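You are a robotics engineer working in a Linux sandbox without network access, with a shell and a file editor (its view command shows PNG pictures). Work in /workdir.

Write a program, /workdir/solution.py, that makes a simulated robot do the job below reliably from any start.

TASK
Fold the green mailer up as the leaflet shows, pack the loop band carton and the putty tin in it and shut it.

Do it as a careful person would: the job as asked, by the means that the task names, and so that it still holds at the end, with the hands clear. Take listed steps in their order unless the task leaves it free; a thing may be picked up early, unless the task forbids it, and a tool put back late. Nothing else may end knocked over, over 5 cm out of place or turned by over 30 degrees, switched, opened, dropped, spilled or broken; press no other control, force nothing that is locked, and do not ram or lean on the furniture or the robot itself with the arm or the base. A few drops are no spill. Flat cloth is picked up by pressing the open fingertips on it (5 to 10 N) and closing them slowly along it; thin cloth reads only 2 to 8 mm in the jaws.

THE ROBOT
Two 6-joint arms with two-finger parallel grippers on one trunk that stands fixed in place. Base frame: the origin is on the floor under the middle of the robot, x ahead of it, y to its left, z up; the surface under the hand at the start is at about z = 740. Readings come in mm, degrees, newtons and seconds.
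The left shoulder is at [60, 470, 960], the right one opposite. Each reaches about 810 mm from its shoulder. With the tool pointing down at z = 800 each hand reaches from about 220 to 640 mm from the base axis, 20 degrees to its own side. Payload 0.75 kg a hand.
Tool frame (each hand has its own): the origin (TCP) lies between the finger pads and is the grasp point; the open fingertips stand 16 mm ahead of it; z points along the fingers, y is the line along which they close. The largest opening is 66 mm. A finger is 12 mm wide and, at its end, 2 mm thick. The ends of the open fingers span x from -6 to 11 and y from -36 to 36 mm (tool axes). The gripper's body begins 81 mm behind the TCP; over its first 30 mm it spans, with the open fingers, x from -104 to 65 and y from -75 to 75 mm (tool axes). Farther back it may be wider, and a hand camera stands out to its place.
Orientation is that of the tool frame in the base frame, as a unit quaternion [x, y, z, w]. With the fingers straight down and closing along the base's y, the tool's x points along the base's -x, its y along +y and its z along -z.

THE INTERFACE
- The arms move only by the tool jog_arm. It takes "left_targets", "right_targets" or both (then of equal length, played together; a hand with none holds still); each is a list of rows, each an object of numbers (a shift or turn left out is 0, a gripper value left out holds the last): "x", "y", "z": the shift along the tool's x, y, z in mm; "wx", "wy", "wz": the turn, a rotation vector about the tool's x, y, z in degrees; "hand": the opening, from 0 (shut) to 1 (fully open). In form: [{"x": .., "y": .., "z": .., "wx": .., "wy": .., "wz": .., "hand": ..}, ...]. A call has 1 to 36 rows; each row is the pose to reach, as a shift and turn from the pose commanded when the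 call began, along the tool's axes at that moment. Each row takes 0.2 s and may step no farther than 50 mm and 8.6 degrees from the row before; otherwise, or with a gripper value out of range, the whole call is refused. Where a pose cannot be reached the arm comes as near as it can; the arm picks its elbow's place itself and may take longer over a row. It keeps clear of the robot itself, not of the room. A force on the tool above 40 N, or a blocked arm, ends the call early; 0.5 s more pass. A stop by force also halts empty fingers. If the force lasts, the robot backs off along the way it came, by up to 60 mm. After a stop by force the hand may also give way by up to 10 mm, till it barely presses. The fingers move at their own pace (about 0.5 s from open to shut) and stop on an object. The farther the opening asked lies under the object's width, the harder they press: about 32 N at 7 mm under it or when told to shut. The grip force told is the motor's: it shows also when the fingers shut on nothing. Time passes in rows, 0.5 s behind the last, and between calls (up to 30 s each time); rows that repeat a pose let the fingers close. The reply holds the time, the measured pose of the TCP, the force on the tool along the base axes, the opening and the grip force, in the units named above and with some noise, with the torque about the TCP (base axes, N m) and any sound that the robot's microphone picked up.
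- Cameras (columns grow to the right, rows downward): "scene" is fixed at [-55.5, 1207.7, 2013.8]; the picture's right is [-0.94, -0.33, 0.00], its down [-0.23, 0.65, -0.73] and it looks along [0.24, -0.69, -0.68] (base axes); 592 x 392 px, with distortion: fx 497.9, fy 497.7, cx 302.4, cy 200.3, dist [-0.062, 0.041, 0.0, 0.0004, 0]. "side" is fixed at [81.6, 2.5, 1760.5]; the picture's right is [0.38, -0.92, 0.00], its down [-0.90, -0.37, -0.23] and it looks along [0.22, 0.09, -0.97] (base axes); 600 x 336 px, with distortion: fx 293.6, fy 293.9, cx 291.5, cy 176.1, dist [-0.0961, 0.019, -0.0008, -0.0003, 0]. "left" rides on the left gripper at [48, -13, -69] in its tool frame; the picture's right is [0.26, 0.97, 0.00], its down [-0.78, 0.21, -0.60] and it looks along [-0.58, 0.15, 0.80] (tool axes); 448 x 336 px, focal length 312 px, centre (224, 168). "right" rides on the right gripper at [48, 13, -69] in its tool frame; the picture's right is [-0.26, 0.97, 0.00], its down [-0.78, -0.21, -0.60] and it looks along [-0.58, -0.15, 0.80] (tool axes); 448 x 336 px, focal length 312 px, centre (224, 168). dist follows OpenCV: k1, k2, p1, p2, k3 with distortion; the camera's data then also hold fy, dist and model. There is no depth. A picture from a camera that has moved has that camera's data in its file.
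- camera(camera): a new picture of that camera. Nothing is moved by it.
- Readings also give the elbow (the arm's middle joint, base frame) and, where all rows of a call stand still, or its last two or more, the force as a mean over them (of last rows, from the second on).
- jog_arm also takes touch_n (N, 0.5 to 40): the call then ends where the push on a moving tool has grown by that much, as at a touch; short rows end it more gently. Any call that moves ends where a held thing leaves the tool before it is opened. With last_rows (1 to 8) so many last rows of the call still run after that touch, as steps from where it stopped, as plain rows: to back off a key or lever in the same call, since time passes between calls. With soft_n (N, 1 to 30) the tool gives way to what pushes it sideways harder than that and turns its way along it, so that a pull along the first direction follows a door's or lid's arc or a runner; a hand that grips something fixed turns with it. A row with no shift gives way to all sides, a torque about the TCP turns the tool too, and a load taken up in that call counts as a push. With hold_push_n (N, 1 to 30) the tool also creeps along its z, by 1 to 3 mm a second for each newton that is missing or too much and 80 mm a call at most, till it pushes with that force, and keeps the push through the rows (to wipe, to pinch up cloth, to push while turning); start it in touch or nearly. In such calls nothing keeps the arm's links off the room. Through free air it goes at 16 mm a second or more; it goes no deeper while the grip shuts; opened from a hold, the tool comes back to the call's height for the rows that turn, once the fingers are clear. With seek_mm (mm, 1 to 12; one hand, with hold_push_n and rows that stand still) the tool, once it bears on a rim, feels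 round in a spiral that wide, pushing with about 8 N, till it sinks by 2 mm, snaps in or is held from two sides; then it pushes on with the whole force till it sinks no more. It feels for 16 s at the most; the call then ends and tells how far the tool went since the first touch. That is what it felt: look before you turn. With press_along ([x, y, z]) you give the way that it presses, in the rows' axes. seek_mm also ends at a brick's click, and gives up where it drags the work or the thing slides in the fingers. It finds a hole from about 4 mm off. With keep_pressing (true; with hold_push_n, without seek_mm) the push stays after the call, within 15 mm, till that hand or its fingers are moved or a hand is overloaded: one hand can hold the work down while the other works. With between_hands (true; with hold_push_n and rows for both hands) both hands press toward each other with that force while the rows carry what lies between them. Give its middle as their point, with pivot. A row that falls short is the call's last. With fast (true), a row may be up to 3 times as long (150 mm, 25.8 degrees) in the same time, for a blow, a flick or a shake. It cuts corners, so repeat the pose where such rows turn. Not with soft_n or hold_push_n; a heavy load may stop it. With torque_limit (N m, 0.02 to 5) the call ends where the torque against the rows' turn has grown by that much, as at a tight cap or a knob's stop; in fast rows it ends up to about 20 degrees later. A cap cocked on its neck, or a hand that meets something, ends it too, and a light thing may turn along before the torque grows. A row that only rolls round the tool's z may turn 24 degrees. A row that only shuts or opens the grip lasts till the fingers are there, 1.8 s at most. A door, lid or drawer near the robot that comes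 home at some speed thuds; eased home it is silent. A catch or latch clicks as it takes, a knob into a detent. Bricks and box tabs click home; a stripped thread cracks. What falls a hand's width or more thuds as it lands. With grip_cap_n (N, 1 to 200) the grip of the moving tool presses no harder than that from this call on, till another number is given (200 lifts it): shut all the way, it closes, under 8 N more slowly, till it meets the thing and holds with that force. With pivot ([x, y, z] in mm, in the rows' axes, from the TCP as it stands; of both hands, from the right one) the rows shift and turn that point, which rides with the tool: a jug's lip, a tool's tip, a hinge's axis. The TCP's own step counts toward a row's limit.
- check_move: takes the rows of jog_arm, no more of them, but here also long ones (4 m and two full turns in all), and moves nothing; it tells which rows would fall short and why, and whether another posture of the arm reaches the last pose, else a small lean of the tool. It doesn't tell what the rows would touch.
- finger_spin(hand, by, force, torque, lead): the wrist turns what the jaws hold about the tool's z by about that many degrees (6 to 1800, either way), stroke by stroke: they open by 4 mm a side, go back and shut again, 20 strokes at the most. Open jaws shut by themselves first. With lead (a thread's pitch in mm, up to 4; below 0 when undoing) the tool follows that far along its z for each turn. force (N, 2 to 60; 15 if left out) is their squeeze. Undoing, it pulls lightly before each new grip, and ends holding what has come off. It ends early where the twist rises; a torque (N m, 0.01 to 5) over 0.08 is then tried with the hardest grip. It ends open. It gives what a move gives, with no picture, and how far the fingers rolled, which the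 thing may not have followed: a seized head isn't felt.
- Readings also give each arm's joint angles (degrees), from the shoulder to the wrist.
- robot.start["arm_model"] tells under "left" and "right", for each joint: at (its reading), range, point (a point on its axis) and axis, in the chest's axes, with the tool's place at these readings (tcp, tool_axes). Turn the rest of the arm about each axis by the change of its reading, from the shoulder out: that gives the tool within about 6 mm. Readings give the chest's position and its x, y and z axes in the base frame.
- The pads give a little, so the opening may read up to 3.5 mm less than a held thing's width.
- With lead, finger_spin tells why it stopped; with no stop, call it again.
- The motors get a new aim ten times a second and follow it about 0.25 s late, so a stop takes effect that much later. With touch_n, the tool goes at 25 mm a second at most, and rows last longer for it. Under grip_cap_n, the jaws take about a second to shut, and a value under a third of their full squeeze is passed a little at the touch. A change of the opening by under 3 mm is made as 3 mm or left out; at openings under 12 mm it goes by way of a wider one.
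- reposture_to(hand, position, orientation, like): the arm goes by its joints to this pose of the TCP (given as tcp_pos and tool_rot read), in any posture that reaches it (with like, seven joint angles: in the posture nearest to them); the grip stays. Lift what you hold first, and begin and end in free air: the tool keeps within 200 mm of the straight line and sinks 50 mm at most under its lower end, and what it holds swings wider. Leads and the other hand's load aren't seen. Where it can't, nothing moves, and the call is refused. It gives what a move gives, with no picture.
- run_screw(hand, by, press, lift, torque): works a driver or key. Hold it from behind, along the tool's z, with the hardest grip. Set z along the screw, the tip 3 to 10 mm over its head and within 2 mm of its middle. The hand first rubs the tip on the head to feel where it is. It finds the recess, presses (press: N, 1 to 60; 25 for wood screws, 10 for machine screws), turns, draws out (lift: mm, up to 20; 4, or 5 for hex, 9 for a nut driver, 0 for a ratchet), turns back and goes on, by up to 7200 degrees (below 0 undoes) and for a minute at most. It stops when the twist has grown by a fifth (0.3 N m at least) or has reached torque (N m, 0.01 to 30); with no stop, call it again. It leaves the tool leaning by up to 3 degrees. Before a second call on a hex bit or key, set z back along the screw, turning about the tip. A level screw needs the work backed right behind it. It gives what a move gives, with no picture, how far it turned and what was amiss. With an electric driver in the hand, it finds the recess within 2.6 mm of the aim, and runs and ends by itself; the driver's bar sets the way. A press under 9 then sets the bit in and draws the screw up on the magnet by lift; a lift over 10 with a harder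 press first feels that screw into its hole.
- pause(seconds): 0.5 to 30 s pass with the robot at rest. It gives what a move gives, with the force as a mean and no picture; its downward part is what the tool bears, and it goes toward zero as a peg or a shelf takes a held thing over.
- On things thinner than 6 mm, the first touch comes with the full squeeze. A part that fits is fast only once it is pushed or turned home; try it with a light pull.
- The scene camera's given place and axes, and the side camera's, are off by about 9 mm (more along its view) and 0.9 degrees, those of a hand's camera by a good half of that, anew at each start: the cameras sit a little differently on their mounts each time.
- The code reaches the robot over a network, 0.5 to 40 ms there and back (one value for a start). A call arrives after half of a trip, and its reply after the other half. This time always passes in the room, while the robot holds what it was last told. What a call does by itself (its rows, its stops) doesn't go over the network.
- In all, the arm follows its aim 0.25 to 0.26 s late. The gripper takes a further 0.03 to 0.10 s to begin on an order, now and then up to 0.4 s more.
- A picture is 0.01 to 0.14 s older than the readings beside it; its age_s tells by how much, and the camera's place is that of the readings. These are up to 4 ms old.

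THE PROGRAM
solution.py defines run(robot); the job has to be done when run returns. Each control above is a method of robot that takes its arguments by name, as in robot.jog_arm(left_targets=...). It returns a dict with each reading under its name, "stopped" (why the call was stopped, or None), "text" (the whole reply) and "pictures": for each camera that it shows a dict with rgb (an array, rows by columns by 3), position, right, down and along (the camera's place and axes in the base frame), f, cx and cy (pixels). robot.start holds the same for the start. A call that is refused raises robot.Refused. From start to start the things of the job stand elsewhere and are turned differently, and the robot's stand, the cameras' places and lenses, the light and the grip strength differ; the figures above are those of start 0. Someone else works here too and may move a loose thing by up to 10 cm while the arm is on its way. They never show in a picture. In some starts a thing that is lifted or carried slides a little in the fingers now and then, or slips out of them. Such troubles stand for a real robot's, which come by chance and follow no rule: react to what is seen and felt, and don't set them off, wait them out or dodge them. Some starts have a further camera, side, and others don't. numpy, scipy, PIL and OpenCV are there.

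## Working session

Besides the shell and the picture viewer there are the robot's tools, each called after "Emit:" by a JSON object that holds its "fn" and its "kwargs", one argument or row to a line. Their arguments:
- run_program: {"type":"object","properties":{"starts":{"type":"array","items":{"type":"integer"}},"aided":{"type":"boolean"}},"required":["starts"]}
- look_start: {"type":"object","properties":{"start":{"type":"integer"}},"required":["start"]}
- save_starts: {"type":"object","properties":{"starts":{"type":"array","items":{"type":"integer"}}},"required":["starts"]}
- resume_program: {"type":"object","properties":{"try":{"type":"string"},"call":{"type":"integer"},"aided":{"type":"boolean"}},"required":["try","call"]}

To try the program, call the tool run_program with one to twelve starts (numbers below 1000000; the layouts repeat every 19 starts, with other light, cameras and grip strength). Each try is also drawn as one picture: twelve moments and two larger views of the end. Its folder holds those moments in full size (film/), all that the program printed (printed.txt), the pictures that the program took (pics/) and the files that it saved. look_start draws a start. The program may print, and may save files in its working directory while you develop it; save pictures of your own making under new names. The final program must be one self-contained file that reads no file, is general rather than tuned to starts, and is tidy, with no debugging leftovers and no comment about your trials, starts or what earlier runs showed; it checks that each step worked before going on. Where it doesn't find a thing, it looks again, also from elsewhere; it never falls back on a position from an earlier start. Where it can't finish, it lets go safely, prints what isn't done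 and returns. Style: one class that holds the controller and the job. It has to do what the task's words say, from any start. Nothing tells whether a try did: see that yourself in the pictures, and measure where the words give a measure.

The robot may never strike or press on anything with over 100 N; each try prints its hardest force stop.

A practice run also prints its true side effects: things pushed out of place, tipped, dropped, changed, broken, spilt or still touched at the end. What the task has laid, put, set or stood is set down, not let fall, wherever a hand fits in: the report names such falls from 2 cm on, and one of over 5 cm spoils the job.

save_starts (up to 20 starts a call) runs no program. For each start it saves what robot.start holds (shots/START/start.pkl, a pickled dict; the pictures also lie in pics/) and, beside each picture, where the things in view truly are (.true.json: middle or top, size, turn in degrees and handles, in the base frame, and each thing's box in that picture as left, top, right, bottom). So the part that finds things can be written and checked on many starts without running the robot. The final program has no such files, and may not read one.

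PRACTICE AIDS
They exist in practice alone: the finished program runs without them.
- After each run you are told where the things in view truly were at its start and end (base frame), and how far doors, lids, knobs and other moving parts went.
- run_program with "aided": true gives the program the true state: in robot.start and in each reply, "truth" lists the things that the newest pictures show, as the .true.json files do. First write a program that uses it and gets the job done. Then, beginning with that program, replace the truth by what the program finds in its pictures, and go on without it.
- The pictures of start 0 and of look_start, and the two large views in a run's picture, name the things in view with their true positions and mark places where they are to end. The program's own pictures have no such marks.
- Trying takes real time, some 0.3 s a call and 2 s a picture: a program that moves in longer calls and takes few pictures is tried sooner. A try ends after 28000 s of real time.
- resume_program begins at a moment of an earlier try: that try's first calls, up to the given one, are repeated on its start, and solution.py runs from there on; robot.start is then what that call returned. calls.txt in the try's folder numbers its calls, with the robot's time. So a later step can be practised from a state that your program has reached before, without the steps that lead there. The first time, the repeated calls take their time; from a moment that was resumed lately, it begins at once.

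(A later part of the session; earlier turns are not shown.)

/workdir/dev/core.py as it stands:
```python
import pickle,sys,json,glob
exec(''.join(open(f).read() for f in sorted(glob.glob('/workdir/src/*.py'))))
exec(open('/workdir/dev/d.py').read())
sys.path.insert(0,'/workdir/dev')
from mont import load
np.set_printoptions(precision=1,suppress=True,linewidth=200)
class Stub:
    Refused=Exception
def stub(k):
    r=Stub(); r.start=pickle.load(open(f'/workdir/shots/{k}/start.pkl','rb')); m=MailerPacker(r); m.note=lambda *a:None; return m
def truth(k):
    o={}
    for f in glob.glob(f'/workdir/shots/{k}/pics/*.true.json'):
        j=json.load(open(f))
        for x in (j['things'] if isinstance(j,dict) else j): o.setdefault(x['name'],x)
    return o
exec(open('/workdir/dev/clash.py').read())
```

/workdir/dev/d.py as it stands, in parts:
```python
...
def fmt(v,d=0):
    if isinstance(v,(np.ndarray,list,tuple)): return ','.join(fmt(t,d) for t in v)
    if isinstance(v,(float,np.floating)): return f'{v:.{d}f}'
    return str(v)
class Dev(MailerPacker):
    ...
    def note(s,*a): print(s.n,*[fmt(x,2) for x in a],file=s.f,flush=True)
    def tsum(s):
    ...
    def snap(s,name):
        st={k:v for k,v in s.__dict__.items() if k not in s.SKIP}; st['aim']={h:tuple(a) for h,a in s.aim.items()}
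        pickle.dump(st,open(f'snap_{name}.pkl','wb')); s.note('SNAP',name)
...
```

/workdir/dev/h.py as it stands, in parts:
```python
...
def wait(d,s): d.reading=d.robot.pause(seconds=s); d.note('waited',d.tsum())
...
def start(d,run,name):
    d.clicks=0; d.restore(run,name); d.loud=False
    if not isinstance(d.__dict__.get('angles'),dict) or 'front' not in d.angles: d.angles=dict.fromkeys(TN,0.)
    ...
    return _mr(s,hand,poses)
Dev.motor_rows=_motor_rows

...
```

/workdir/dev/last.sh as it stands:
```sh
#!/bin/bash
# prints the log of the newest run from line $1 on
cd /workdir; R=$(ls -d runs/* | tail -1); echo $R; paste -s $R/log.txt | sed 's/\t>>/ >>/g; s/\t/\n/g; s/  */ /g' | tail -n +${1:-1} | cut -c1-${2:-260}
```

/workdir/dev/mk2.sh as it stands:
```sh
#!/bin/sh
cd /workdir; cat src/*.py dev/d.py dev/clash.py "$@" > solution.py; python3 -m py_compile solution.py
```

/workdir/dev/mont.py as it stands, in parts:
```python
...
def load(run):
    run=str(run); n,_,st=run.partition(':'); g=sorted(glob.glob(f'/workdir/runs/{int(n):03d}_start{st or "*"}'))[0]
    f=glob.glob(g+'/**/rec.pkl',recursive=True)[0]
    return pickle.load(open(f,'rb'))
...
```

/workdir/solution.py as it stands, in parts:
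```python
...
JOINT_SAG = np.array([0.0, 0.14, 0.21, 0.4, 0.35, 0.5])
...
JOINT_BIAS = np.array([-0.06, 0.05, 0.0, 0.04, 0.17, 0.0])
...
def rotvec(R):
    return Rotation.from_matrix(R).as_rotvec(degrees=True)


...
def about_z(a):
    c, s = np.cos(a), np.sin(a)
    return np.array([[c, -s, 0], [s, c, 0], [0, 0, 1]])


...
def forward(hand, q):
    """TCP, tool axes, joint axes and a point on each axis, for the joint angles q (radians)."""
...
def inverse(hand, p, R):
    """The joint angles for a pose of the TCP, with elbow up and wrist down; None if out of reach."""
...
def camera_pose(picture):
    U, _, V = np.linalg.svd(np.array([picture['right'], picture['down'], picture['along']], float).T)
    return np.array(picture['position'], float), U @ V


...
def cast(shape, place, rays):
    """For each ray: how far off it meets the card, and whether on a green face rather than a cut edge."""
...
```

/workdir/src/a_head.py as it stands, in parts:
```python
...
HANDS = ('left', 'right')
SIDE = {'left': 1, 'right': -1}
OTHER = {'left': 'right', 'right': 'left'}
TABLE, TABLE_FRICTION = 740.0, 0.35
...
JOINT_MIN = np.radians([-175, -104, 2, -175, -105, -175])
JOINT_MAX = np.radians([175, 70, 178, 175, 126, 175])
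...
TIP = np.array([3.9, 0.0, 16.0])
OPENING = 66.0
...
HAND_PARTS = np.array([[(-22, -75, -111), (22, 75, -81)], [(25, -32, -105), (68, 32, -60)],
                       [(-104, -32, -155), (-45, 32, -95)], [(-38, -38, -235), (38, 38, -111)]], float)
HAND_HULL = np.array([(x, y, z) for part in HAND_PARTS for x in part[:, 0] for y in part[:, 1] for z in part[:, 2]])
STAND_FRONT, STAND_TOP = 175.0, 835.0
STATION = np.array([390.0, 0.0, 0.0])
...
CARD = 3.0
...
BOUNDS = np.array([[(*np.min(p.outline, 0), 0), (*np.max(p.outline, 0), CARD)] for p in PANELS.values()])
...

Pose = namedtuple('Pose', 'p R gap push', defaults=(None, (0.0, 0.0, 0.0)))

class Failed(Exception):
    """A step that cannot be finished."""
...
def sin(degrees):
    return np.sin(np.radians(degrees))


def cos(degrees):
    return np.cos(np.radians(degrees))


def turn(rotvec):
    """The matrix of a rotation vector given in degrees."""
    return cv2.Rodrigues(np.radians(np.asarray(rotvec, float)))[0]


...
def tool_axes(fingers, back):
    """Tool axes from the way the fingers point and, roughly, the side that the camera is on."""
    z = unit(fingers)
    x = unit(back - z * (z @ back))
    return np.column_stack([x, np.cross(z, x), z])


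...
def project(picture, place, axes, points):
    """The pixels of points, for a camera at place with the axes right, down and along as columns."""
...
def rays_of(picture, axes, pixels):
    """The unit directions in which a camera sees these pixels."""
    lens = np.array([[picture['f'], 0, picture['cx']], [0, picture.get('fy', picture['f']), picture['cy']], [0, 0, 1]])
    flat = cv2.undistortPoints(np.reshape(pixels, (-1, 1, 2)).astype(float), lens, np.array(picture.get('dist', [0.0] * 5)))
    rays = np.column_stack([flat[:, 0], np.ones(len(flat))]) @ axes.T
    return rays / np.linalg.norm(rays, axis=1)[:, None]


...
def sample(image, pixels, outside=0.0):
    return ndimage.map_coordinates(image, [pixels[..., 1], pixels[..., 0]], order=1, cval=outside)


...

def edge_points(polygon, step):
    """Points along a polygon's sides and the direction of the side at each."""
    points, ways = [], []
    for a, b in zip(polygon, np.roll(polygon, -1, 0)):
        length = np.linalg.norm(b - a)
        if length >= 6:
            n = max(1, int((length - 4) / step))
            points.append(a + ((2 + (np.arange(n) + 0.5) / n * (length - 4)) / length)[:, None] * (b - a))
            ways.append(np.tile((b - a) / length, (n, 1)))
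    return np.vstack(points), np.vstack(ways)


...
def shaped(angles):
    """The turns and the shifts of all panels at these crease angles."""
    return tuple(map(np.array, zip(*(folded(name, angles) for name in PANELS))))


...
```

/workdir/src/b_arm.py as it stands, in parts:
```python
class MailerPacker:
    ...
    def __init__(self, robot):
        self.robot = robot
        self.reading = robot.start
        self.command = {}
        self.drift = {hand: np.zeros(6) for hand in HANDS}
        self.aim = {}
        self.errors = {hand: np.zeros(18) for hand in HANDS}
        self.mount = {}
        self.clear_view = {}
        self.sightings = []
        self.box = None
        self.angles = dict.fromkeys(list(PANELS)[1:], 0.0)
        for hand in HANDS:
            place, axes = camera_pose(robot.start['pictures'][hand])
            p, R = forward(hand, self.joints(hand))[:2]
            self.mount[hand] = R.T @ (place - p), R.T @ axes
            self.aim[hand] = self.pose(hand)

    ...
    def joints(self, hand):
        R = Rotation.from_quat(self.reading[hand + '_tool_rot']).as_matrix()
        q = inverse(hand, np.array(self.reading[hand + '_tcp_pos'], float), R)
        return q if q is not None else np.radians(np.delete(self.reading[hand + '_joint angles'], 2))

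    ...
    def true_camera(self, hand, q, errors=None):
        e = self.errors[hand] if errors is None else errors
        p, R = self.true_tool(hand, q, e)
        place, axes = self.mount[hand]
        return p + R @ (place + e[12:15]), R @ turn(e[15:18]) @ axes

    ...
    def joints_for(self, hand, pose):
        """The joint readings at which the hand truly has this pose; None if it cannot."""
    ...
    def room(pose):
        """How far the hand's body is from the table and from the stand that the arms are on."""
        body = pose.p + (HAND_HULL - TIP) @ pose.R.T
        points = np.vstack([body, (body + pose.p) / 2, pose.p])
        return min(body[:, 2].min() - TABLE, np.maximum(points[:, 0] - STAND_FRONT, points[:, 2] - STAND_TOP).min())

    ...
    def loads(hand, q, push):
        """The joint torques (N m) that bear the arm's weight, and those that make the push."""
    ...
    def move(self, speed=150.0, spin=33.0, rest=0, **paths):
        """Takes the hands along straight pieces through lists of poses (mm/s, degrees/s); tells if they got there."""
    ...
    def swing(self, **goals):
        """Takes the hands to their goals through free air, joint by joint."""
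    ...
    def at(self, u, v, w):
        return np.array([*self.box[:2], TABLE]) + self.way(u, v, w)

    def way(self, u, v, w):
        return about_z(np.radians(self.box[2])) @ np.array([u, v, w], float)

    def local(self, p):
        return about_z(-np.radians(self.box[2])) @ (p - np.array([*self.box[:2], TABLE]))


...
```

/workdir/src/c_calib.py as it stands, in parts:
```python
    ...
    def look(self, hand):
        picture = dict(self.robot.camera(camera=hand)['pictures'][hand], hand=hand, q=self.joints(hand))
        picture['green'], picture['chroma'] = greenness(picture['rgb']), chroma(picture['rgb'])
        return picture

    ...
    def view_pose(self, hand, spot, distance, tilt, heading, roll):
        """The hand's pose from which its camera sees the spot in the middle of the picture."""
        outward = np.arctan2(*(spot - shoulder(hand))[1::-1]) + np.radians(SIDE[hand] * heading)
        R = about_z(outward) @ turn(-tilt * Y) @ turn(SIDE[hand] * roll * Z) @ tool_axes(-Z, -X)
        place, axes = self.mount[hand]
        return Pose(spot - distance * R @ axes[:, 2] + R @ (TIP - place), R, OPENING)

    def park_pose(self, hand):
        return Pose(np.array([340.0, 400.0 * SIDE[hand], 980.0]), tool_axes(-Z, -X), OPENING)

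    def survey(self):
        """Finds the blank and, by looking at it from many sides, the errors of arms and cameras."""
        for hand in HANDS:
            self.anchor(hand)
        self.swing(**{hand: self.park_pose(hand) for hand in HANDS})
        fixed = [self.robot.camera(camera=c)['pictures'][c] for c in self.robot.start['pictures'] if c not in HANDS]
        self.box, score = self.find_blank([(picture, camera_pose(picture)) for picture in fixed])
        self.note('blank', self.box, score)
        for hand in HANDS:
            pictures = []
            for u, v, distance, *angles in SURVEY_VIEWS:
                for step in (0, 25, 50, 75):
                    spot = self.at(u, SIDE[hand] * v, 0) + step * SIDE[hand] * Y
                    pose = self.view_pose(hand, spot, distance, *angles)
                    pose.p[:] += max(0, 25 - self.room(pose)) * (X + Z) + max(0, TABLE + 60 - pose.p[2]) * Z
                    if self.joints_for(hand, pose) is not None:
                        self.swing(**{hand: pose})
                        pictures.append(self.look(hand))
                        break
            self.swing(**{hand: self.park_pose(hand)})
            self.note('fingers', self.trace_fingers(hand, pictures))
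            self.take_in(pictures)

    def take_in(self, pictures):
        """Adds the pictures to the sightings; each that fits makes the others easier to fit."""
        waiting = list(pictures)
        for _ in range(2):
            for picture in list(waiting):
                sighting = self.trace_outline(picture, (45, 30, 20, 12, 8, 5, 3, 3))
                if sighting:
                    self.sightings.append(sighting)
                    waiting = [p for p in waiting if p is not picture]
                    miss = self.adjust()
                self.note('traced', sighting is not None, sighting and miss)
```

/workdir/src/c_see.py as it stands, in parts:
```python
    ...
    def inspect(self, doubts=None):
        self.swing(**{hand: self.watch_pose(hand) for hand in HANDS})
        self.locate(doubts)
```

View /workdir/dev/a.png

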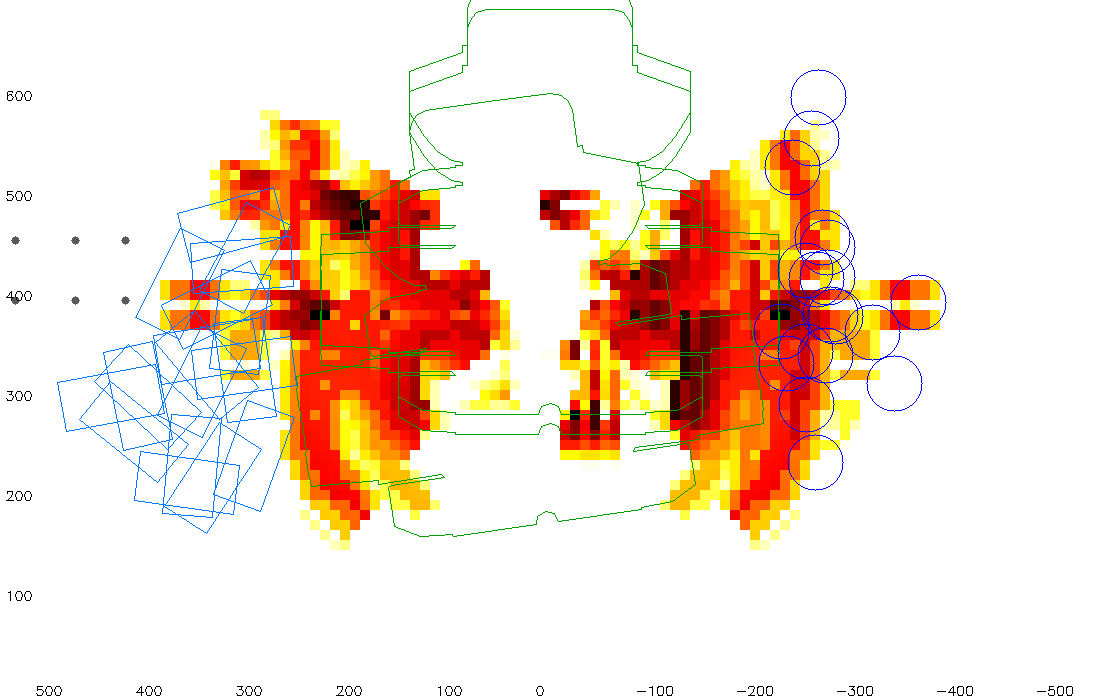

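```bash
cd /workdir; python3 - <<'EOF'
s=open('src/a_head.py').read()
s=s.replace('''Pose = namedtuple(''','''# The things to pack: width, outline, the turns that leave it alike, how far off its middle it is gripped,
# its place in the mailer, and places beside the work where it can wait.
Item = namedtuple('Item', 'name width outline alike offset berth spots')
ITEM_HEIGHT = 19.0
CARTON = Item('loop band carton', 50.0, ((50, 25), (-50, 25), (-50, -25), (50, -25)), 180, 15.0, (2, 36),
              ((280, 360), (600, 300), (250, 420)))
TIN = Item('putty tin', 56.0, tuple((28 * np.cos(a), 28 * np.sin(a)) for a in np.radians(range(0, 360, 15))), 30, 0.0,
           (-10, 36), ((595, 260), (270, 325), (595, 320)))
SEARCH_SPOTS = [(330, 330), (500, 300), (300, 450), (480, 450), (300, 170), (520, 130), (640, 300)]
COMPASS = np.array([(np.cos(a), np.sin(a)) for a in np.radians(np.arange(0, 360, 7.5))])

Pose = namedtuple(''')
s=s.replace('''def edge_points(''','''def coloured(rgb, item):
    """The pixels that have the carton's yellow or the tin's red."""
    r, g, b = cv2.GaussianBlur(rgb.astype(np.float32), (0, 0), 0.7).transpose(2, 0, 1)
    level = (r + g + b) / 3 + 12
    if item is TIN:
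        return (r - np.maximum(g, b) - np.maximum(g - b, 0)) / level > 0.22
    return (np.minimum(r, g) - b - 0.7 * np.abs(r - g)) / level > 0.3


def blobs(mask):
    """For each patch of a mask: its middle, and how far it reaches in each direction of the compass."""
    mask = ndimage.binary_opening(mask, np.ones((2, 2)))
    labels, count = ndimage.label(ndimage.binary_dilation(mask, iterations=3))
    patches = [np.argwhere(mask & (labels == k + 1))[:, ::-1] for k in range(count)]
    return [(p.mean(0), (p @ COMPASS.T).max(0)) for p in patches if len(p) > 80]


def fit_outline(reach, pixels_at, start, spans):
    """The parameters at which a solid's picture holds a patch and touches it from the most sides, and that share."""
    x, spans = np.array(start, float), np.array(spans, float)
    for count, slack in ((8, 5.0), (3, 3.0), (3, 2.0), (3, 1.5)):
        steps = [np.linspace(-span, span, 2 * count + 1 if span else 1) for span in spans]
        tries = x + np.stack(np.meshgrid(*steps), -1).reshape(-1, len(x))
        over = (reach - (pixels_at(tries) @ COMPASS.T).max(1)) / slack
        best = np.where(over > 0, over ** 2, np.minimum(over ** 2, 1)).sum(1).argmin()
        x, spans = tries[best], spans * 1.2 / count
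    return x, np.mean(np.abs(over[best]) < 1.4) - 2 * np.mean(over[best] > 2)


def solid(item, places):
    """The corners of a thing at each of these places (x, y, z and heading)."""
    outline = np.array(item.outline) @ [1, 1j] * np.exp(1j * np.radians(places[:, 3:])) + places[:, :2] @ [[1], [1j]]
    return np.hstack([np.stack([outline.real, outline.imag, 0 * outline.real + places[:, 2:3] + w], -1)
                      for w in (0, ITEM_HEIGHT)])


def edge_points(''')
s=s.replace("        self.box = None\n","        self.box = None\n        self.places = {}\n        self.clicks = 0\n")
open('src/a_head.py','w').write(s)
EOF
cat > src/f_pack.py <<'EOF'

    # ---------------------------------------------------------------- the carton and the tin

    def spot_item(self, item, picture):
        """The best fit of a thing's place (x, y, z, heading) in a picture, and how good it is."""
        camera, best = self.true_camera(picture['hand'], picture['q']), (None, 0.0)
        for middle, reach in blobs(coloured(picture['rgb'], item) & self.clear_view[picture['hand']]):
            ray = rays_of(picture, camera[1], middle)[0]
            spot = camera[0] + ray * (TABLE + 12 - camera[0][2]) / min(ray[2], -0.01)
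            if not (140 < spot[0] < 760 and abs(spot[1]) < 620):
                continue
            floor = TABLE + CARD * (np.abs(self.local(spot)[:2]) < (62, 98)).all()
            fit = fit_outline(reach, lambda places: project(picture, *camera, solid(item, places)),
                              [*spot[:2], floor, 0], [32, 32, 0, 90 if item is CARTON else 0])
            best = max(best, fit, key=lambda fit: fit[1])
        return best

    def look_at(self, spot, distance):
        """A picture of a spot on the table, taken with the hand of that side; None if it is out of reach."""
        hand = 'left' if spot[1] > 0 else 'right'
        for tilt in (0, -20, 20):
            pose = self.view_pose(hand, np.array([*spot[:2], TABLE]), distance, tilt, 0, 0)
            if self.joints_for(hand, pose) is not None and self.room(pose) > 20:
                self.travel(hand, pose)
                return self.look(hand)
        return None

    def travel(self, hand, goal):
        """Takes one hand to a pose, over the mailer, with the other hand out of the way."""
        if abs(self.aim[OTHER[hand]].p[1]) < 300:
            self.swing(**{OTHER[hand]: self.park_pose(OTHER[hand])})
        return self.swing(**{hand: goal})

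    def find(self, item):
        """Looks for a thing where it was last seen, then farther and farther from there."""
        last = self.places.get(item.name, (330, 330 if item is CARTON else -330))[:2]
        spots = [(x, y * side) for x, y in SEARCH_SPOTS for side in (1, -1)]
        for spot in [last] + sorted(spots, key=lambda spot: np.hypot(*np.subtract(spot, last))):
            for distance in (400, 300):
                picture = self.look_at(spot, distance)
                spot, quality = self.spot_item(item, picture) if picture else (None, 0.0)
                self.note('look', item.name, spot, quality, self.titem(item))
                if quality < 0.3:
                    break
                if quality > 0.55:
                    self.places[item.name] = spot
                    return spot
        raise Failed(f'the {item.name} was not found')

    @staticmethod
    def item_grip(item, place, tilt, gap=OPENING):
        """The pose that grips a thing at this place; the hand leans away from its camera's side."""
        frame = turn(place[3] * Z)
        return Pose(place[:3] + frame @ [-item.offset, 0, 4.5], frame @ turn(-tilt * Y) @ tool_axes(-Z, X), gap)

    def ease(self, hand, pose):
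        """How much room a pose has: to the stand and the mailer, and to the ends of the joints' ranges."""
        joints = [self.joints_for(hand, pose._replace(p=pose.p + lift * Z)) for lift in (0, 80)]
        if any(q is None for q in joints):
            return -np.inf
        spare = np.degrees(np.minimum(joints - JOINT_MIN - [0, 0, 0.5, 0, 0, 0], JOINT_MAX - joints)).min()
        return min(self.room(pose), self.card_room(pose), spare, 15)

    def card_room(self, pose):
        """How far the hand's body is from the card."""
        body = np.array([self.local(p) for p in pose.p + (HAND_SKIN - TIP) @ pose.R.T])
        turns, shifts = shaped(self.angles)
        flat = np.einsum('pni,pij->pnj', body - shifts[:, None], turns)
        return np.linalg.norm(flat - np.clip(flat, BOUNDS[:, :1], BOUNDS[:, 1:]), axis=-1).min()

    def take(self, item, goals):
        """Grips a thing in a way that suits one of the goals; gives the hand, its tilt and that goal."""
        for _ in range(5):
            place = self.find(item)
            hand = 'left' if place[1] > 0 else 'right'
            choices = [(place + [0, 0, 0, spin], tilt, goal) for tilt in (10, 0, 22) for goal in goals(hand)
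                       for spin in range(0, 360, item.alike)]
            place, tilt, goal = max(choices, key=lambda c: min(self.ease(hand, self.item_grip(item, p, c[1])) for p in c[::2])
                                    - 0.01 * self.roll_between(hand, *(self.item_grip(item, p, c[1]) for p in c[::2])))
            grip = self.item_grip(item, place, tilt)
            peek = grip._replace(p=grip.p + 85 * Z + (item.offset + 35 - tilt) * turn(place[3] * Z)[:, 0])
            if self.joints_for(hand, peek) is None or self.card_room(peek) < 10:
                peek = grip._replace(p=grip.p + 85 * Z)
            self.travel(hand, peek)
            seen, quality = self.spot_item(item, self.look(hand))
            self.note('peek', seen, quality, 'grip', place, tilt, goal, self.titem(item))
            if quality < 0.3 or np.linalg.norm(seen[:2] - place[:2]) > 8:
                self.move(**{hand: peek._replace(p=peek.p + 60 * Z)})
                continue
            self.move(**{hand: grip._replace(p=grip.p + 50 * Z)})
            self.move(**{hand: grip}, speed=60, rest=1)
            if self.pose(hand).p[2] < grip.p[2] + 5:
                self.move(**{hand: grip._replace(gap=item.width - 6)}, rest=4)
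                self.note('gripped', self.reading[hand + '_gripper_width'], self.reading[hand + '_finger_force'])
                if self.holds(hand, item):
                    return hand, tilt, goal
            self.let_go(hand, OPENING)
        raise Failed(f'the {item.name} could not be gripped')

    def roll_between(self, hand, a, b):
        qa, qb = self.joints_for(hand, a), self.joints_for(hand, b)
        return 0.0 if qa is None or qb is None else np.degrees(abs(qa[5] - qb[5]))

    def holds(self, hand, item):
        return abs(self.reading[hand + '_gripper_width'] - item.width + 1) < 4.5 and self.reading[hand + '_finger_force'] > 6

    def let_go(self, hand, gap, height=110):
        here = self.aim[hand]._replace(gap=gap)
        self.move(**{hand: here}, rest=3)
        self.move(**{hand: here._replace(p=np.append(here.p[:2], TABLE + height))}, speed=100)
        self.move(**{hand: self.aim[hand]._replace(gap=OPENING)}, rest=2)

    def carry(self, item, goals, height):
        """Picks a thing up and sets it down at a goal; gives that goal, or None if it slipped out on the way."""
        hand, tilt, goal = self.take(item, goals)
        down = self.item_grip(item, goal, tilt, item.width - 6)
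        here = self.aim[hand]
        for pose in (here, down):
            if self.holds(hand, item):
                self.swing(**{hand: pose._replace(p=np.append(pose.p[:2], TABLE + height))})
        if self.holds(hand, item):
            shift = self.slid(hand, item, tilt)
            down = down._replace(p=down.p - shift * turn(goal[3] * Z)[:, 0])
            self.move(**{hand: [down._replace(p=np.append(down.p[:2], TABLE + height)), down]}, speed=50, rest=1)
        kept = self.holds(hand, item)
        self.note('carried', kept, self.pose(hand).p - down.p, self.titem(item))
        self.places[item.name] = self.pose(hand).p
        self.let_go(hand, item.width + 8)
        return goal if kept else None

    def slid(self, hand, item, tilt):
        """How far a held thing lies along its length from where it was gripped."""
        picture = self.look(hand)
        pose = self.pose(hand)
        frame = pose.R @ self.item_grip(item, np.zeros(4), tilt).R.T
        camera = self.true_camera(hand, picture['q'])

        def pixels_at(tries):
            corners = solid(item, np.array([[item.offset, 0, -4.5, 0]]))[0]
            pitched = np.array([corners @ turn(pitch * Y).T for pitch in tries[:, 2]])
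            return project(picture, *camera, pose.p + (pitched + tries[:, None, :2] @ np.array([X, Z])) @ frame.T)

        fits = [fit_outline(reach, pixels_at, [0, 0, 0], [16, 8, 16]) for _, reach in blobs(coloured(picture['rgb'], item))]
        shift, quality = max(fits, key=lambda fit: fit[1], default=(None, 0.0))
        self.note('slid', shift, quality)
        return shift[0] if quality > 0.15 else 0.0

    def clutter(self, item, spot):
        """The share of a patch of table, large enough for a thing, that does not look bare."""
        picture = self.look_at(spot, 330)
        if picture is None:
            return 1.0
        extent = np.max(item.outline, 0) + 15
        patch = np.array([(x, y, 0) for x in np.arange(-extent[0], extent[0], 3) for y in np.arange(-extent[1], extent[1], 3)])
        pixels = project(picture, *self.true_camera(picture['hand'], picture['q']), patch + [*spot, TABLE])
        shades = np.log([sample(picture['rgb'][..., k].astype(float), pixels) + 10 for k in range(3)]).T
        return np.mean(np.abs(shades - np.median(shades, 0)).max(1) > 0.5)

    def set_aside(self, item):
        """Moves a thing that lies where the hands will sweep while they fold."""
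        for _ in range(4):
            place = self.find(item)
            x, y, _ = np.abs(solid(item, place[None])[0]).T
            if not (((y < 292) & (x < 555)) | ((y < 385) & (345 < x) & (x < 550))).any():
                return
            clutter = {}
            for x, y in item.spots:
                spot = x, y * np.sign(place[1])
                clutter[spot] = self.clutter(item, spot)
                if clutter[spot] < 0.01:
                    break
            self.note('clutter', clutter)
            spot = min(clutter, key=clutter.get)
            self.carry(item, lambda hand: [np.array([*spot, TABLE, spin]) for spin in range(0, 360, item.alike)], 32)

    def pack(self, item):
        """Sets a thing down on the mailer's floor and sees that it lies clear of the flap and the wings."""
        def berths(hand):
            u, v = item.berth
            others = [self.local(place[:3])[1] for name, place in self.places.items() if name in self.packed]
            side = -np.sign(others[0]) if others else SIDE[hand]
            return [np.append(self.at(u, v * side, CARD), self.box[2])]

        for _ in range(5):
            if self.carry(item, berths, 92) is None:
                continue
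            self.inspect()
            place = self.find(item)
            corners = np.array([self.local(corner) for corner in solid(item, place[None])[0]])
            self.note('packed', corners.min(0), corners.max(0))
            if corners[:, 0].min() > -55 and corners[:, 0].max() < 64 and np.abs(corners[:, 1]).max() < 82:
                self.packed.append(item.name)
                return
        raise Failed(f'the {item.name} is not packed')
EOF
python3 - <<'EOF'
s=open('/workdir/src/a_head.py').read()
s=s.replace("STAND_FRONT, STAND_TOP =","HAND_SKIN = np.vstack([np.stack(np.meshgrid(*np.linspace(*part, 5).T), -1).reshape(-1, 3) for part in HAND_PARTS])\nSTAND_FRONT, STAND_TOP =").replace("        self.places = {}\n","        self.places = {}\n        self.packed = []\n")
open('/workdir/src/a_head.py','w').write(s)
EOF
cat >> dev/h.py <<'EOF'
def _titem(s,item):
    for x in s.truth or []:
        if x['name']==item.name: return 'T '+fmt(x['centre'])+' y%d t%d'%(x['yaw'],x.get('tilt',0))
    return ''
Dev.titem=_titem
EOF
cat > dev/e35.py <<'EOF'
def main(d):
    d.hide=()
    d.survey(); d.tsum(); d.note('box',d.box,d.tbox); d.snap('cal')
    for item in (CARTON,TIN): d.set_aside(item)
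    d.snap('aside')
EOF
sed -i "s/self.note('traced', sighting is not None, sighting and miss)/self.misses.append(sighting and round(miss, 2))/; s/^        waiting = list(pictures)/        waiting, self.misses = list(pictures), []/; s/^            self.take_in(pictures)/            self.take_in(pictures)\n            self.note('traced', self.misses)/" src/c_calib.py
sh dev/mk2.sh dev/h.py dev/e35.py
```

```text
(no output)
```

Emit:
{"fn": "run_program", "kwargs": {
  "starts": [2],
  "aided": true
}}

```text
start 2: the program ran to its end; ended at 2 s after 2 calls; force stops 0; side effects: none; picture: runs/054_start2/film.png
truly, at the start (base frame, mm): green mailer middle [350.0, 25.0, 741.0], turned -124.0 degrees; loop band carton middle [395.0, 333.0, 749.0], turned 117.0 degrees; green mailer inside top [353.0, 22.0, 743.0], turned -124.0 degrees; putty tin middle [337.0, -236.0, 749.0], turned -42.0 degrees; green mailer left front ear middle [343.0, 177.0, 741.0], turned to -0.0 degrees (shut 90.0, open 0.0); green mailer left outer wall middle [423.0, 132.0, 741.0], turned to 0.0 degrees (shut 90.0, open 0.0); green mailer left wall top middle [443.0, 161.0, 741.0], turned to 0.0 degrees (shut 90.0, open 0.0); green mailer left inner wall middle [462.0, 189.0, 741.0], turned to 0.0 degrees (shut 90.0, open 0.0); green mailer front wall middle [273.0, 77.0, 741.0], turned to 0.0 degrees (shut 90.0, open 0.0); green mailer right back ear middle [357.0, -128.0, 741.0], turned to 0.0 degrees (shut 90.0, open 0.0); green mailer left back ear middle [495.0, 74.0, 741.0], turned to 0.0 degrees (shut 90.0, open 0.0); green mailer right outer wall middle [277.0, -83.0, 741.0], turned to 0.0 degrees (shut 90.0, open 0.0); green mailer right wall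 top middle [257.0, -112.0, 741.0], turned to 0.0 degrees (shut 90.0, open 0.0); green mailer right inner wall middle [238.0, -140.0, 741.0], turned to 0.0 degrees (shut 90.0, open 0.0); green mailer back wall middle [427.0, -28.0, 741.0], turned to -0.0 degrees (shut 90.0, open 0.0); green mailer right lid wing middle [441.0, -171.0, 741.0], turned to 0.0 degrees (shut 90.0, open 0.0)
truly, at the end (base frame, mm): green mailer middle [350.0, 25.0, 741.0], turned -124.0 degrees; loop band carton middle [395.0, 333.0, 749.0], turned 117.0 degrees; green mailer inside top [353.0, 22.0, 743.0], turned -124.0 degrees; putty tin middle [337.0, -236.0, 749.0], turned -42.0 degrees; green mailer left front ear middle [343.0, 177.0, 741.0], turned to -0.0 degrees (shut 90.0, open 0.0); green mailer left outer wall middle [423.0, 132.0, 741.0], turned to 0.0 degrees (shut 90.0, open 0.0); green mailer left wall top middle [443.0, 161.0, 741.0], turned to 0.0 degrees (shut 90.0, open 0.0); green mailer left inner wall middle [462.0, 189.0, 741.0], turned to 0.0 degrees (shut 90.0, open 0.0); green mailer front wall middle [273.0, 77.0, 741.0], turned to 0.0 degrees (shut 90.0, open 0.0); green mailer left back ear middle [495.0, 74.0, 741.0], turned to 0.0 degrees (shut 90.0, open 0.0); green mailer right back ear middle [357.0, -128.0, 741.0], turned to 0.0 degrees (shut 90.0, open 0.0); green mailer right outer wall middle [277.0, -83.0, 741.0], turned to 0.0 degrees (shut 90.0, open 0.0); green mailer right wall top middle [257.0, -112.0, 741.0], turned to 0.0 degrees (shut 90.0, open 0.0); green mailer right inner wall middle [238.0, -140.0, 741.0], turned to 0.0 degrees (shut 90.0, open 0.0); green mailer back wall middle [427.0, -28.0, 741.0], turned to -0.0 degrees (shut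 90.0, open 0.0); green mailer right lid wing middle [441.0, -171.0, 741.0], turned to 0.0 degrees (shut 90.0, open 0.0)
truly, parts that move: green mailer left front ear turns from 90 (shut) to 0 (open) degrees: -0 at the start, -0 to -0 on the way, -0 at the end; green mailer left outer wall turns from 90 (shut) to 0 (open) degrees: 0 at the start, 0 to 0 on the way, 0 at the end; green mailer left wall top turns from 90 (shut) to 0 (open) degrees: 0 at the start, 0 to 0 on the way, 0 at the end; green mailer left inner wall turns from 90 (shut) to 0 (open) degrees: 0 at the start, 0 to 0 on the way, 0 at the end; green mailer front wall turns from 90 (shut) to 0 (open) degrees: 0 at the start, 0 to 0 on the way, 0 at the end; green mailer right back ear turns from 90 (shut) to 0 (open) degrees: 0 at the start, 0 to 0 on the way, 0 at the end; green mailer left back ear turns from 90 (shut) to 0 (open) degrees: 0 at the start, 0 to 0 on the way, 0 at the end; green mailer right outer wall turns from 90 (shut) to 0 (open) degrees: 0 at the start, 0 to 0 on the way, 0 at the end
```

```bash
cd /workdir; bash dev/last.sh 1 200
```

```text
runs/054_start2
2 
 File "solution.py", line 448, in move
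 plan = {hand: self.motor_rows(hand, poses) for hand, poses in rows.items()}
 ~~~~~~~~~~~~~~~^^^^^^^^^^^^^
 File "solution.py", line 1492, in _motor_rows
 worst=min((min(g for g in card_gap(s,p,s.angles) if g[1]!='finger') for p in poses[::2]+poses[-1:]))
 File "solution.py", line 1492, in <genexpr>
 worst=min((min(g for g in card_gap(s,p,s.angles) if g[1]!='finger') for p in poses[::2]+poses[-1:]))
 ~~~~~~~~^^^^^^^^^^^^^^
 File "solution.py", line 1457, in card_gap
 L=(P-[*d.box[:2],TABLE])@about_z(np.radians(d.box[2]))
 ~~~~~^^^^
TypeError: 'NoneType' object is not subscriptable
```

```bash
cd /workdir; sed -i 's/^Dev.motor_rows=_motor_rows//' dev/h.py; sh dev/mk2.sh dev/h.py dev/e35.py; python3 - <<'EOF'
exec(open('/workdir/dev/core.py').read())
import time
rec=load(49); d=stub(16); st=pickle.load(open('/workdir/runs/049_start16/snap_box.pkl','rb')); d.__dict__.update({k:v for k,v in st.items() if k!='aim'})
for r in rec:
    if r['kind']=='cam' and r['cam'] in HANDS:
        d.reading=r['state']; p=dict(r['reply']['pictures'][r['cam']],hand=r['cam'],q=d.joints(r['cam']))
        t=time.time(); print(r['n'],r['cam'],[d.spot_item(i,p) for i in(CARTON,TIN)],round(time.time()-t,2))
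g=d.item_grip(TIN,np.array([430,-260,740,30.]),10); t=time.time(); print(d.ease('right',g),time.time()-t)
for tilt in(0,10,22):
  for it,h in((CARTON,'left'),(TIN,'right')):
    g=d.item_grip(it,np.append(d.at(it.berth[0],it.berth[1]*SIDE[h],3),0),tilt); print(tilt,h,d.ease(h,g),d.card_room(g),np.degrees(d.joints_for(h,g)))
EOF
```

```text
241 right [(None, 0.0), (array([ 439.7, -261.2,  740. ,    0. ]), np.float64(0.4166666666666667))] 0.02
250 left [(None, 0.0), (array([ 443.1, -268.3,  740. ,    0. ]), np.float64(0.4166666666666667))] 0.01
251 right [(None, 0.0), (array([ 439.2, -262.5,  740. ,    0. ]), np.float64(0.4166666666666667))] 0.01
258 left [(None, 0.0), (None, 0.0)] 0.01
282 left [(None, 0.0), (array([ 438.2, -267.8,  740. ,    0. ]), np.float64(0.4166666666666667))] 0.01
283 right [(None, 0.0), (array([ 438.8, -261.7,  740. ,    0. ]), np.float64(0.3958333333333333))] 0.01
-inf 0.00023484230041503906
0 left 5.642341832536992 5.642341832536992 [  52.2   49.9   68.5    4.3   62.6 -128.2]
0 right 2.651304231437738 2.651304231437738 [  55.    53.    63.3   -3.9   65.4 -125.3]
10 left 15 22.40951315592037 [  55.6   46.4   76.4   -6.3   53.1 -118.6]
10 right 15 19.418475554821118 [  58.3   49.2   71.8  -14.3   55.8 -116.3]
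22 left 15 24.75757224814387 [  59.8   44.3   83.8  -23.8   45.3 -101.5]
22 right 15 24.13931649501004 [  62.5   47.    79.5  -31.1   47.8 -100.1]
```

```bash
cd /workdir; python3 - <<'EOF'
s=open('src/f_pack.py').read()
s=s.replace('''            for distance in (400, 300):
''','''            for distance, enough in ((380, 0.6), (280, 0.35)):
''').replace('''                if quality < 0.3:
                    break
                if quality > 0.55:
''','''                if quality < 0.25:
                    break
                if quality > enough:
''')
s=s.replace('''            self.move(**{hand: grip._replace(p=grip.p + 50 * Z)})
''','''            place = (place + [*seen[:3], place[3]]) / 2
            grip = self.item_grip(item, place, tilt)
            self.move(**{hand: grip._replace(p=grip.p + 50 * Z)})
''')
open('src/f_pack.py','w').write(s)
EOF
sh dev/mk2.sh dev/h.py dev/e35.py
```

```text
(no output)
```

Emit:
{"fn": "run_program", "kwargs": {
  "starts": [2],
  "aided": true
}}

```text
start 2: the program ran to its end; ended at 5 s after 3 calls; force stops 0; side effects: none; picture: runs/055_start2/film.png
truly, at the start (base frame, mm): green mailer middle [350.0, 25.0, 741.0], turned -124.0 degrees; loop band carton middle [395.0, 333.0, 749.0], turned 117.0 degrees; green mailer inside top [353.0, 22.0, 743.0], turned -124.0 degrees; putty tin middle [337.0, -236.0, 749.0], turned -42.0 degrees; green mailer left front ear middle [343.0, 177.0, 741.0], turned to -0.0 degrees (shut 90.0, open 0.0); green mailer left outer wall middle [423.0, 132.0, 741.0], turned to 0.0 degrees (shut 90.0, open 0.0); green mailer left wall top middle [443.0, 161.0, 741.0], turned to 0.0 degrees (shut 90.0, open 0.0); green mailer left inner wall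 middle [462.0, 189.0, 741.0], turned to 0.0 degrees (shut 90.0, open 0.0); green mailer front wall middle [273.0, 77.0, 741.0], turned to 0.0 degrees (shut 90.0, open 0.0); green mailer right back ear middle [357.0, -128.0, 741.0], turned to 0.0 degrees (shut 90.0, open 0.0); green mailer left back ear middle [495.0, 74.0, 741.0], turned to 0.0 degrees (shut 90.0, open 0.0); green mailer right outer wall middle [277.0, -83.0, 741.0], turned to 0.0 degrees (shut 90.0, open 0.0); green mailer right wall top middle [257.0, -112.0, 741.0], turned to 0.0 degrees (shut 90.0, open 0.0); green mailer right inner wall middle [238.0, -140.0, 741.0], turned to 0.0 degrees (shut 90.0, open 0.0); green mailer back wall middle [427.0, -28.0, 741.0], turned to -0.0 degrees (shut 90.0, open 0.0); green mailer right lid wing middle [441.0, -171.0, 741.0], turned to 0.0 degrees (shut 90.0, open 0.0)
truly, at the end (base frame, mm): green mailer middle [350.0, 25.0, 741.0], turned -124.0 degrees; loop band carton middle [395.0, 333.0, 749.0], turned 117.0 degrees; green mailer inside top [353.0, 22.0, 743.0], turned -124.0 degrees; putty tin middle [337.0, -236.0, 749.0], turned -42.0 degrees; thumb nut middle [450.0, 425.0, 747.0], turned 180.0 degrees; thumb nut middle [510.0, 485.0, 747.0], turned 180.0 degrees; cover rail middle [480.0, 554.0, 744.0], turned 0.0 degrees; green mailer left front ear middle [343.0, 177.0, 741.0], turned to -0.0 degrees (shut 90.0, open 0.0); green mailer left inner wall middle [462.0, 189.0, 741.0], turned to 0.0 degrees (shut 90.0, open 0.0); cover rail middle [480.0, 610.0, 744.0], turned 0.0 degrees; green mailer right lid wing middle [441.0, -171.0, 741.0], turned to 0.0 degrees (shut 90.0, open 0.0); green mailer left wall top middle [443.0, 161.0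, 741.0], turned to 0.0 degrees (shut 90.0, open 0.0); green mailer right back ear middle [357.0, -128.0, 741.0], turned to 0.0 degrees (shut 90.0, open 0.0); green mailer left outer wall middle [423.0, 132.0, 741.0], turned to 0.0 degrees (shut 90.0, open 0.0); green mailer right inner wall middle [238.0, -140.0, 741.0], turned to 0.0 degrees (shut 90.0, open 0.0); green mailer right wall top middle [257.0, -112.0, 741.0], turned to 0.0 degrees (shut 90.0, open 0.0)
truly, parts that move: green mailer left front ear turns from 90 (shut) to 0 (open) degrees: -0 at the start, -0 to -0 on the way, -0 at the end; green mailer left outer wall turns from 90 (shut) to 0 (open) degrees: 0 at the start, 0 to 0 on the way, 0 at the end; green mailer left wall top turns from 90 (shut) to 0 (open) degrees: 0 at the start, 0 to 0 on the way, 0 at the end; green mailer left inner wall turns from 90 (shut) to 0 (open) degrees: 0 at the start, 0 to 0 on the way, 0 at the end; green mailer front wall turns from 90 (shut) to 0 (open) degrees: 0 at the start, 0 to 0 on the way, 0 at the end; green mailer right back ear turns from 90 (shut) to 0 (open) degrees: 0 at the start, 0 to 0 on the way, 0 at the end; green mailer left back ear turns from 90 (shut) to 0 (open) degrees: 0 at the start, 0 to 0 on the way, 0 at the end; green mailer right outer wall turns from 90 (shut) to 0 (open) degrees: 0 at the start, 0 to 0 on the way, 0 at the end
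```

```bash
cd /workdir; bash dev/last.sh 1 200
```

```text
runs/055_start2
3 line 667, in survey
 self.swing(**{hand: self.park_pose(hand) for hand in HANDS})
 ~~~~~~~~~~^^^^^^^^^^^^^^^^^^^^^^^^^^^^^^^^^^^^^^^^^^^^^^^^^^
 File "solution.py", line 508, in swing
 return self.move(speed=190.0, spin=35.0, rest=1, **paths)
 ~~~~~~~~~^^^^^^^^^^^^^^^^^^^^^^^^^^^^^^^^^^^^^^^^^
 File "solution.py", line 451, in move
 stop = self.play({hand: plan[hand][first:first + 36] for hand in plan})
 File "solution.py", line 1414, in play
 stop=MailerPacker.play(s,plan); ok=not stop; r=s.reading
 File "solution.py", line 481, in play
 self.clicks += self.reading['text'].count('click')
 ^^^^^^^^^^^
AttributeError: 'Dev' object has no attribute 'clicks'
```

```bash
cd /workdir; python3 - <<'EOF'
s=open('src/b_arm.py').read()
s=s.replace("        self.box = None\n","        self.box = None\n        self.places = {}\n        self.packed = []\n        self.clicks = 0\n")
open('src/b_arm.py','w').write(s)
EOF
cat > dev/fake.py <<'EOF'
# smoke test of solution.py on a kinematic stand-in (world follows the controller's belief): python3 dev/fake.py START
import sys,os,pickle,glob,json,time
os.makedirs('/tmp/fake',exist_ok=True); os.chdir('/tmp/fake')
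G={}; exec(compile(open('/workdir/solution.py').read(),'solution.py','exec'),G); globals().update({k:v for k,v in G.items() if not k.startswith('__')})
K=int(sys.argv[1])
class Fake:
    class Refused(Exception): pass
    def __init__(s):
        s.start=pickle.load(open(f'/workdir/shots/{K}/start.pkl','rb')); s.r={k:v for k,v in s.start.items() if k!='pictures'}; s.n=0; s.t=0; s.pics=0
        T={}
        for f in glob.glob(f'/workdir/shots/{K}/pics/*.true.json'):
            j=json.load(open(f))
            for x in (j['things'] if isinstance(j,dict) else j): T.setdefault(x['name'],x)
        m=T['green mailer']; s.box=np.array([*m['centre'][:2],m['yaw']+90.]); s.items={i:np.array([*T[i.name]['centre'][:2],740,T[i.name]['yaw']],float) for i in(CARTON,TIN)}
        s.cmd={h:(np.array(s.r[h+'_tcp_pos'],float),Rotation.from_quat(s.r[h+'_tool_rot']).as_matrix()) for h in HANDS}; s.held={}; s.mount={}
        for h in HANDS:
            c,A=camera_pose(s.start['pictures'][h]); p,R=s.cmd[h]; s.mount[h]=R.T@(c-p),R.T@A
    def me(s):
        f=sys._getframe()
        while not isinstance(f.f_locals.get('self'),MailerPacker): f=f.f_back
        return f.f_locals['self']
    def reply(s,text='',pics={}):
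        s.n+=1; me=s.me()
        for h in HANDS:
            p,R=s.cmd[h]; q=inverse(h,p,R); a=me.aim[h]
            w=me.loads(h,q,(0,0,0))[0]; p,R=forward(h,q-np.radians(JOINT_BIAS+JOINT_SAG*w))[:2]
            s.r[h+'_tcp_pos']=p.tolist(); s.r[h+'_tool_rot']=Rotation.from_matrix(R).as_quat().tolist()
            if h in s.held:
                i,d,dy=s.held[h]; s.items[i]=np.append(p+R@d,np.degrees(np.arctan2(R[1,1],R[0,1]))+dy)
        return dict(s.r,text=text,stopped=None,pictures=pics,t=s.t)
    def jog_arm(s,left_targets=None,right_targets=None,**k):
        for h,rows in zip(HANDS,(left_targets,right_targets)):
            if not rows: continue
            assert len(rows)<=36; a=np.zeros(6)
            for r in rows:
                b=np.array([r[c] for c in('x','y','z','wx','wy','wz')])
                assert np.linalg.norm(b[:3]-a[:3])<50 and np.linalg.norm(rotvec(turn(a[3:]).T@turn(b[3:])))<8.6,('row too long',b-a); a=b
            p,R=s.cmd[h]; p,R=s.cmd[h]=p+R@a[:3],R@turn(a[3:]); g=r['hand']*66; s.r[h+'_finger_force']=30.*(g<1); n=len(rows)
            if h in s.held and g>s.held[h][0].width: i=s.held.pop(h)[0]; s.items[i][2]=743 if abs(s.items[i][1])<120 else 740
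            for i,x in s.items.items():
                if g<i.width and np.linalg.norm(x[:3]-p)<40 and h not in s.held: s.held[h]=i,R.T@(x[:3]-p),x[3]-np.degrees(np.arctan2(R[1,1],R[0,1]))
            if h in s.held: g=s.held[h][0].width-1; s.r[h+'_finger_force']=20.
            s.r[h+'_gripper_width']=max(g,1.5)
        s.t+=0.2*n+0.5
        return s.reply('click, click')
    def reposture_to(s,hand,position,orientation): s.cmd[hand]=np.array(position),Rotation.from_quat(orientation).as_matrix(); return s.reply()
    def pause(s,seconds): s.t+=seconds; return s.reply()
    def camera(s,camera):
        pic=dict(s.start['pictures'][camera]); me=s.me(); s.pics+=1
        if camera in HANDS:
            p,R=np.array(s.r[camera+'_tcp_pos']),Rotation.from_quat(s.r[camera+'_tool_rot']).as_matrix(); c,A=s.mount[camera]; cam=p+R@c,R@A
            if me.box is not None and len(me.sightings)>10 and 'right' in me.clear_view: s.box=me.box.copy()
            im=np.full((336,448,3),(200,195,195),np.uint8); B=about_z(-np.radians(s.box[2]))
            uv=np.stack(np.meshgrid(np.arange(448),np.arange(336)),-1).reshape(-1,2)
            dep,gr=cast(shaped(me.angles),B@(cam[0]-[*s.box[:2],740]),rays_of(pic,B@cam[1],uv))
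            im[np.isfinite(dep).reshape(336,448)]=(170,130,80); im[gr.reshape(336,448)]=(45,105,60)
            for i,x in s.items.items():
                P=solid(i,x[None])[0]
                if ((P-cam[0])@cam[1][:,2]).min()>5: cv2.fillConvexPoly(im,cv2.convexHull(np.int32(project(pic,*cam,P)*8)),(200,160,30) if i is CARTON else (200,60,50),shift=3)
            g=s.r[camera+'_gripper_width']
            for sg in(1,-1):
                P=np.array([(-1.05,33,16),(8.91,33,16),(8.91,34.67,16),(14.49,45.26,-10),(-9.67,35.24,-10),(-15,38,-35),(18,52,-35)])+[0,g/2-33,0]
                cv2.fillConvexPoly(im,cv2.convexHull(np.int32(project(pic,c,A,P*[1,sg,1])*8)),(50,50,50),shift=3)
            pic['rgb']=cv2.GaussianBlur(im,(0,0),0.7)
        return s.reply(pics={camera:pic})
t=time.time(); f=Fake(); G['run'](f); print('calls',f.n,'pics',f.pics,'sim s',round(f.t),'cpu',round(time.time()-t))
if os.path.exists('log.txt'): print(''.join(l[:170]+'\n' for l in open('log.txt').read().split('\n')[-int(sys.argv[2]) if len(sys.argv)>2 else 0:] if 'heard' not in l and 'click, click' not in l))
EOF
sh dev/mk2.sh dev/h.py dev/e35.py; python3 dev/fake.py 2
```

```text
calls 79 pics 30 sim s 112 cpu 15
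5 blank 354.00,28.00,-32.00 0.87
22 fingers True
22 traced 0.25,0.28,0.33,0.32,0.35,0.36,0.38,0.40
39 fingers True
39 traced 0.38,0.37,0.37,0.36,0.36,0.36,0.36,0.36
39 box 350.11,25.39,-34.00 None
39 SNAP cal
41 look loop band carton 394.38,333.63,740.00,-63.00 1.00 
43 clutter {(280, np.float64(360.0)): np.float64(0.0)}
45 look loop band carton 394.95,333.61,740.00,-63.00 1.00 
47 peek 395.27,333.52,740.00,-63.00 1.00 grip 394.95,333.61,740.00,117.00 22 280.00,360.00,740.00,180.00 
50 gripped 49.00 20.00
53 slid 3.20,-0.20,15.01 0.31
54 carried True 0.89,-0.05,-2.79 
59 look loop band carton 280.38,358.27,740.00,0.72 1.00 
61 look putty tin 337.14,-235.99,740.00,0.00 1.00 
63 clutter {(595, np.float64(-260.0)): np.float64(0.0)}
65 look putty tin 336.95,-236.07,740.00,0.00 1.00 
67 peek 337.23,-236.20,740.00,0.00 1.00 grip 336.95,-236.07,740.00,0.00 10 595.00,-260.00,740.00,330.00 
70 gripped 55.00 20.00
73 slid -2.13,-0.93,12.14 0.08
74 carried True -2.92,-2.97,-9.67 
79 look putty tin 590.92,-263.39,740.00,0.00 1.00 
79 SNAP aside
```

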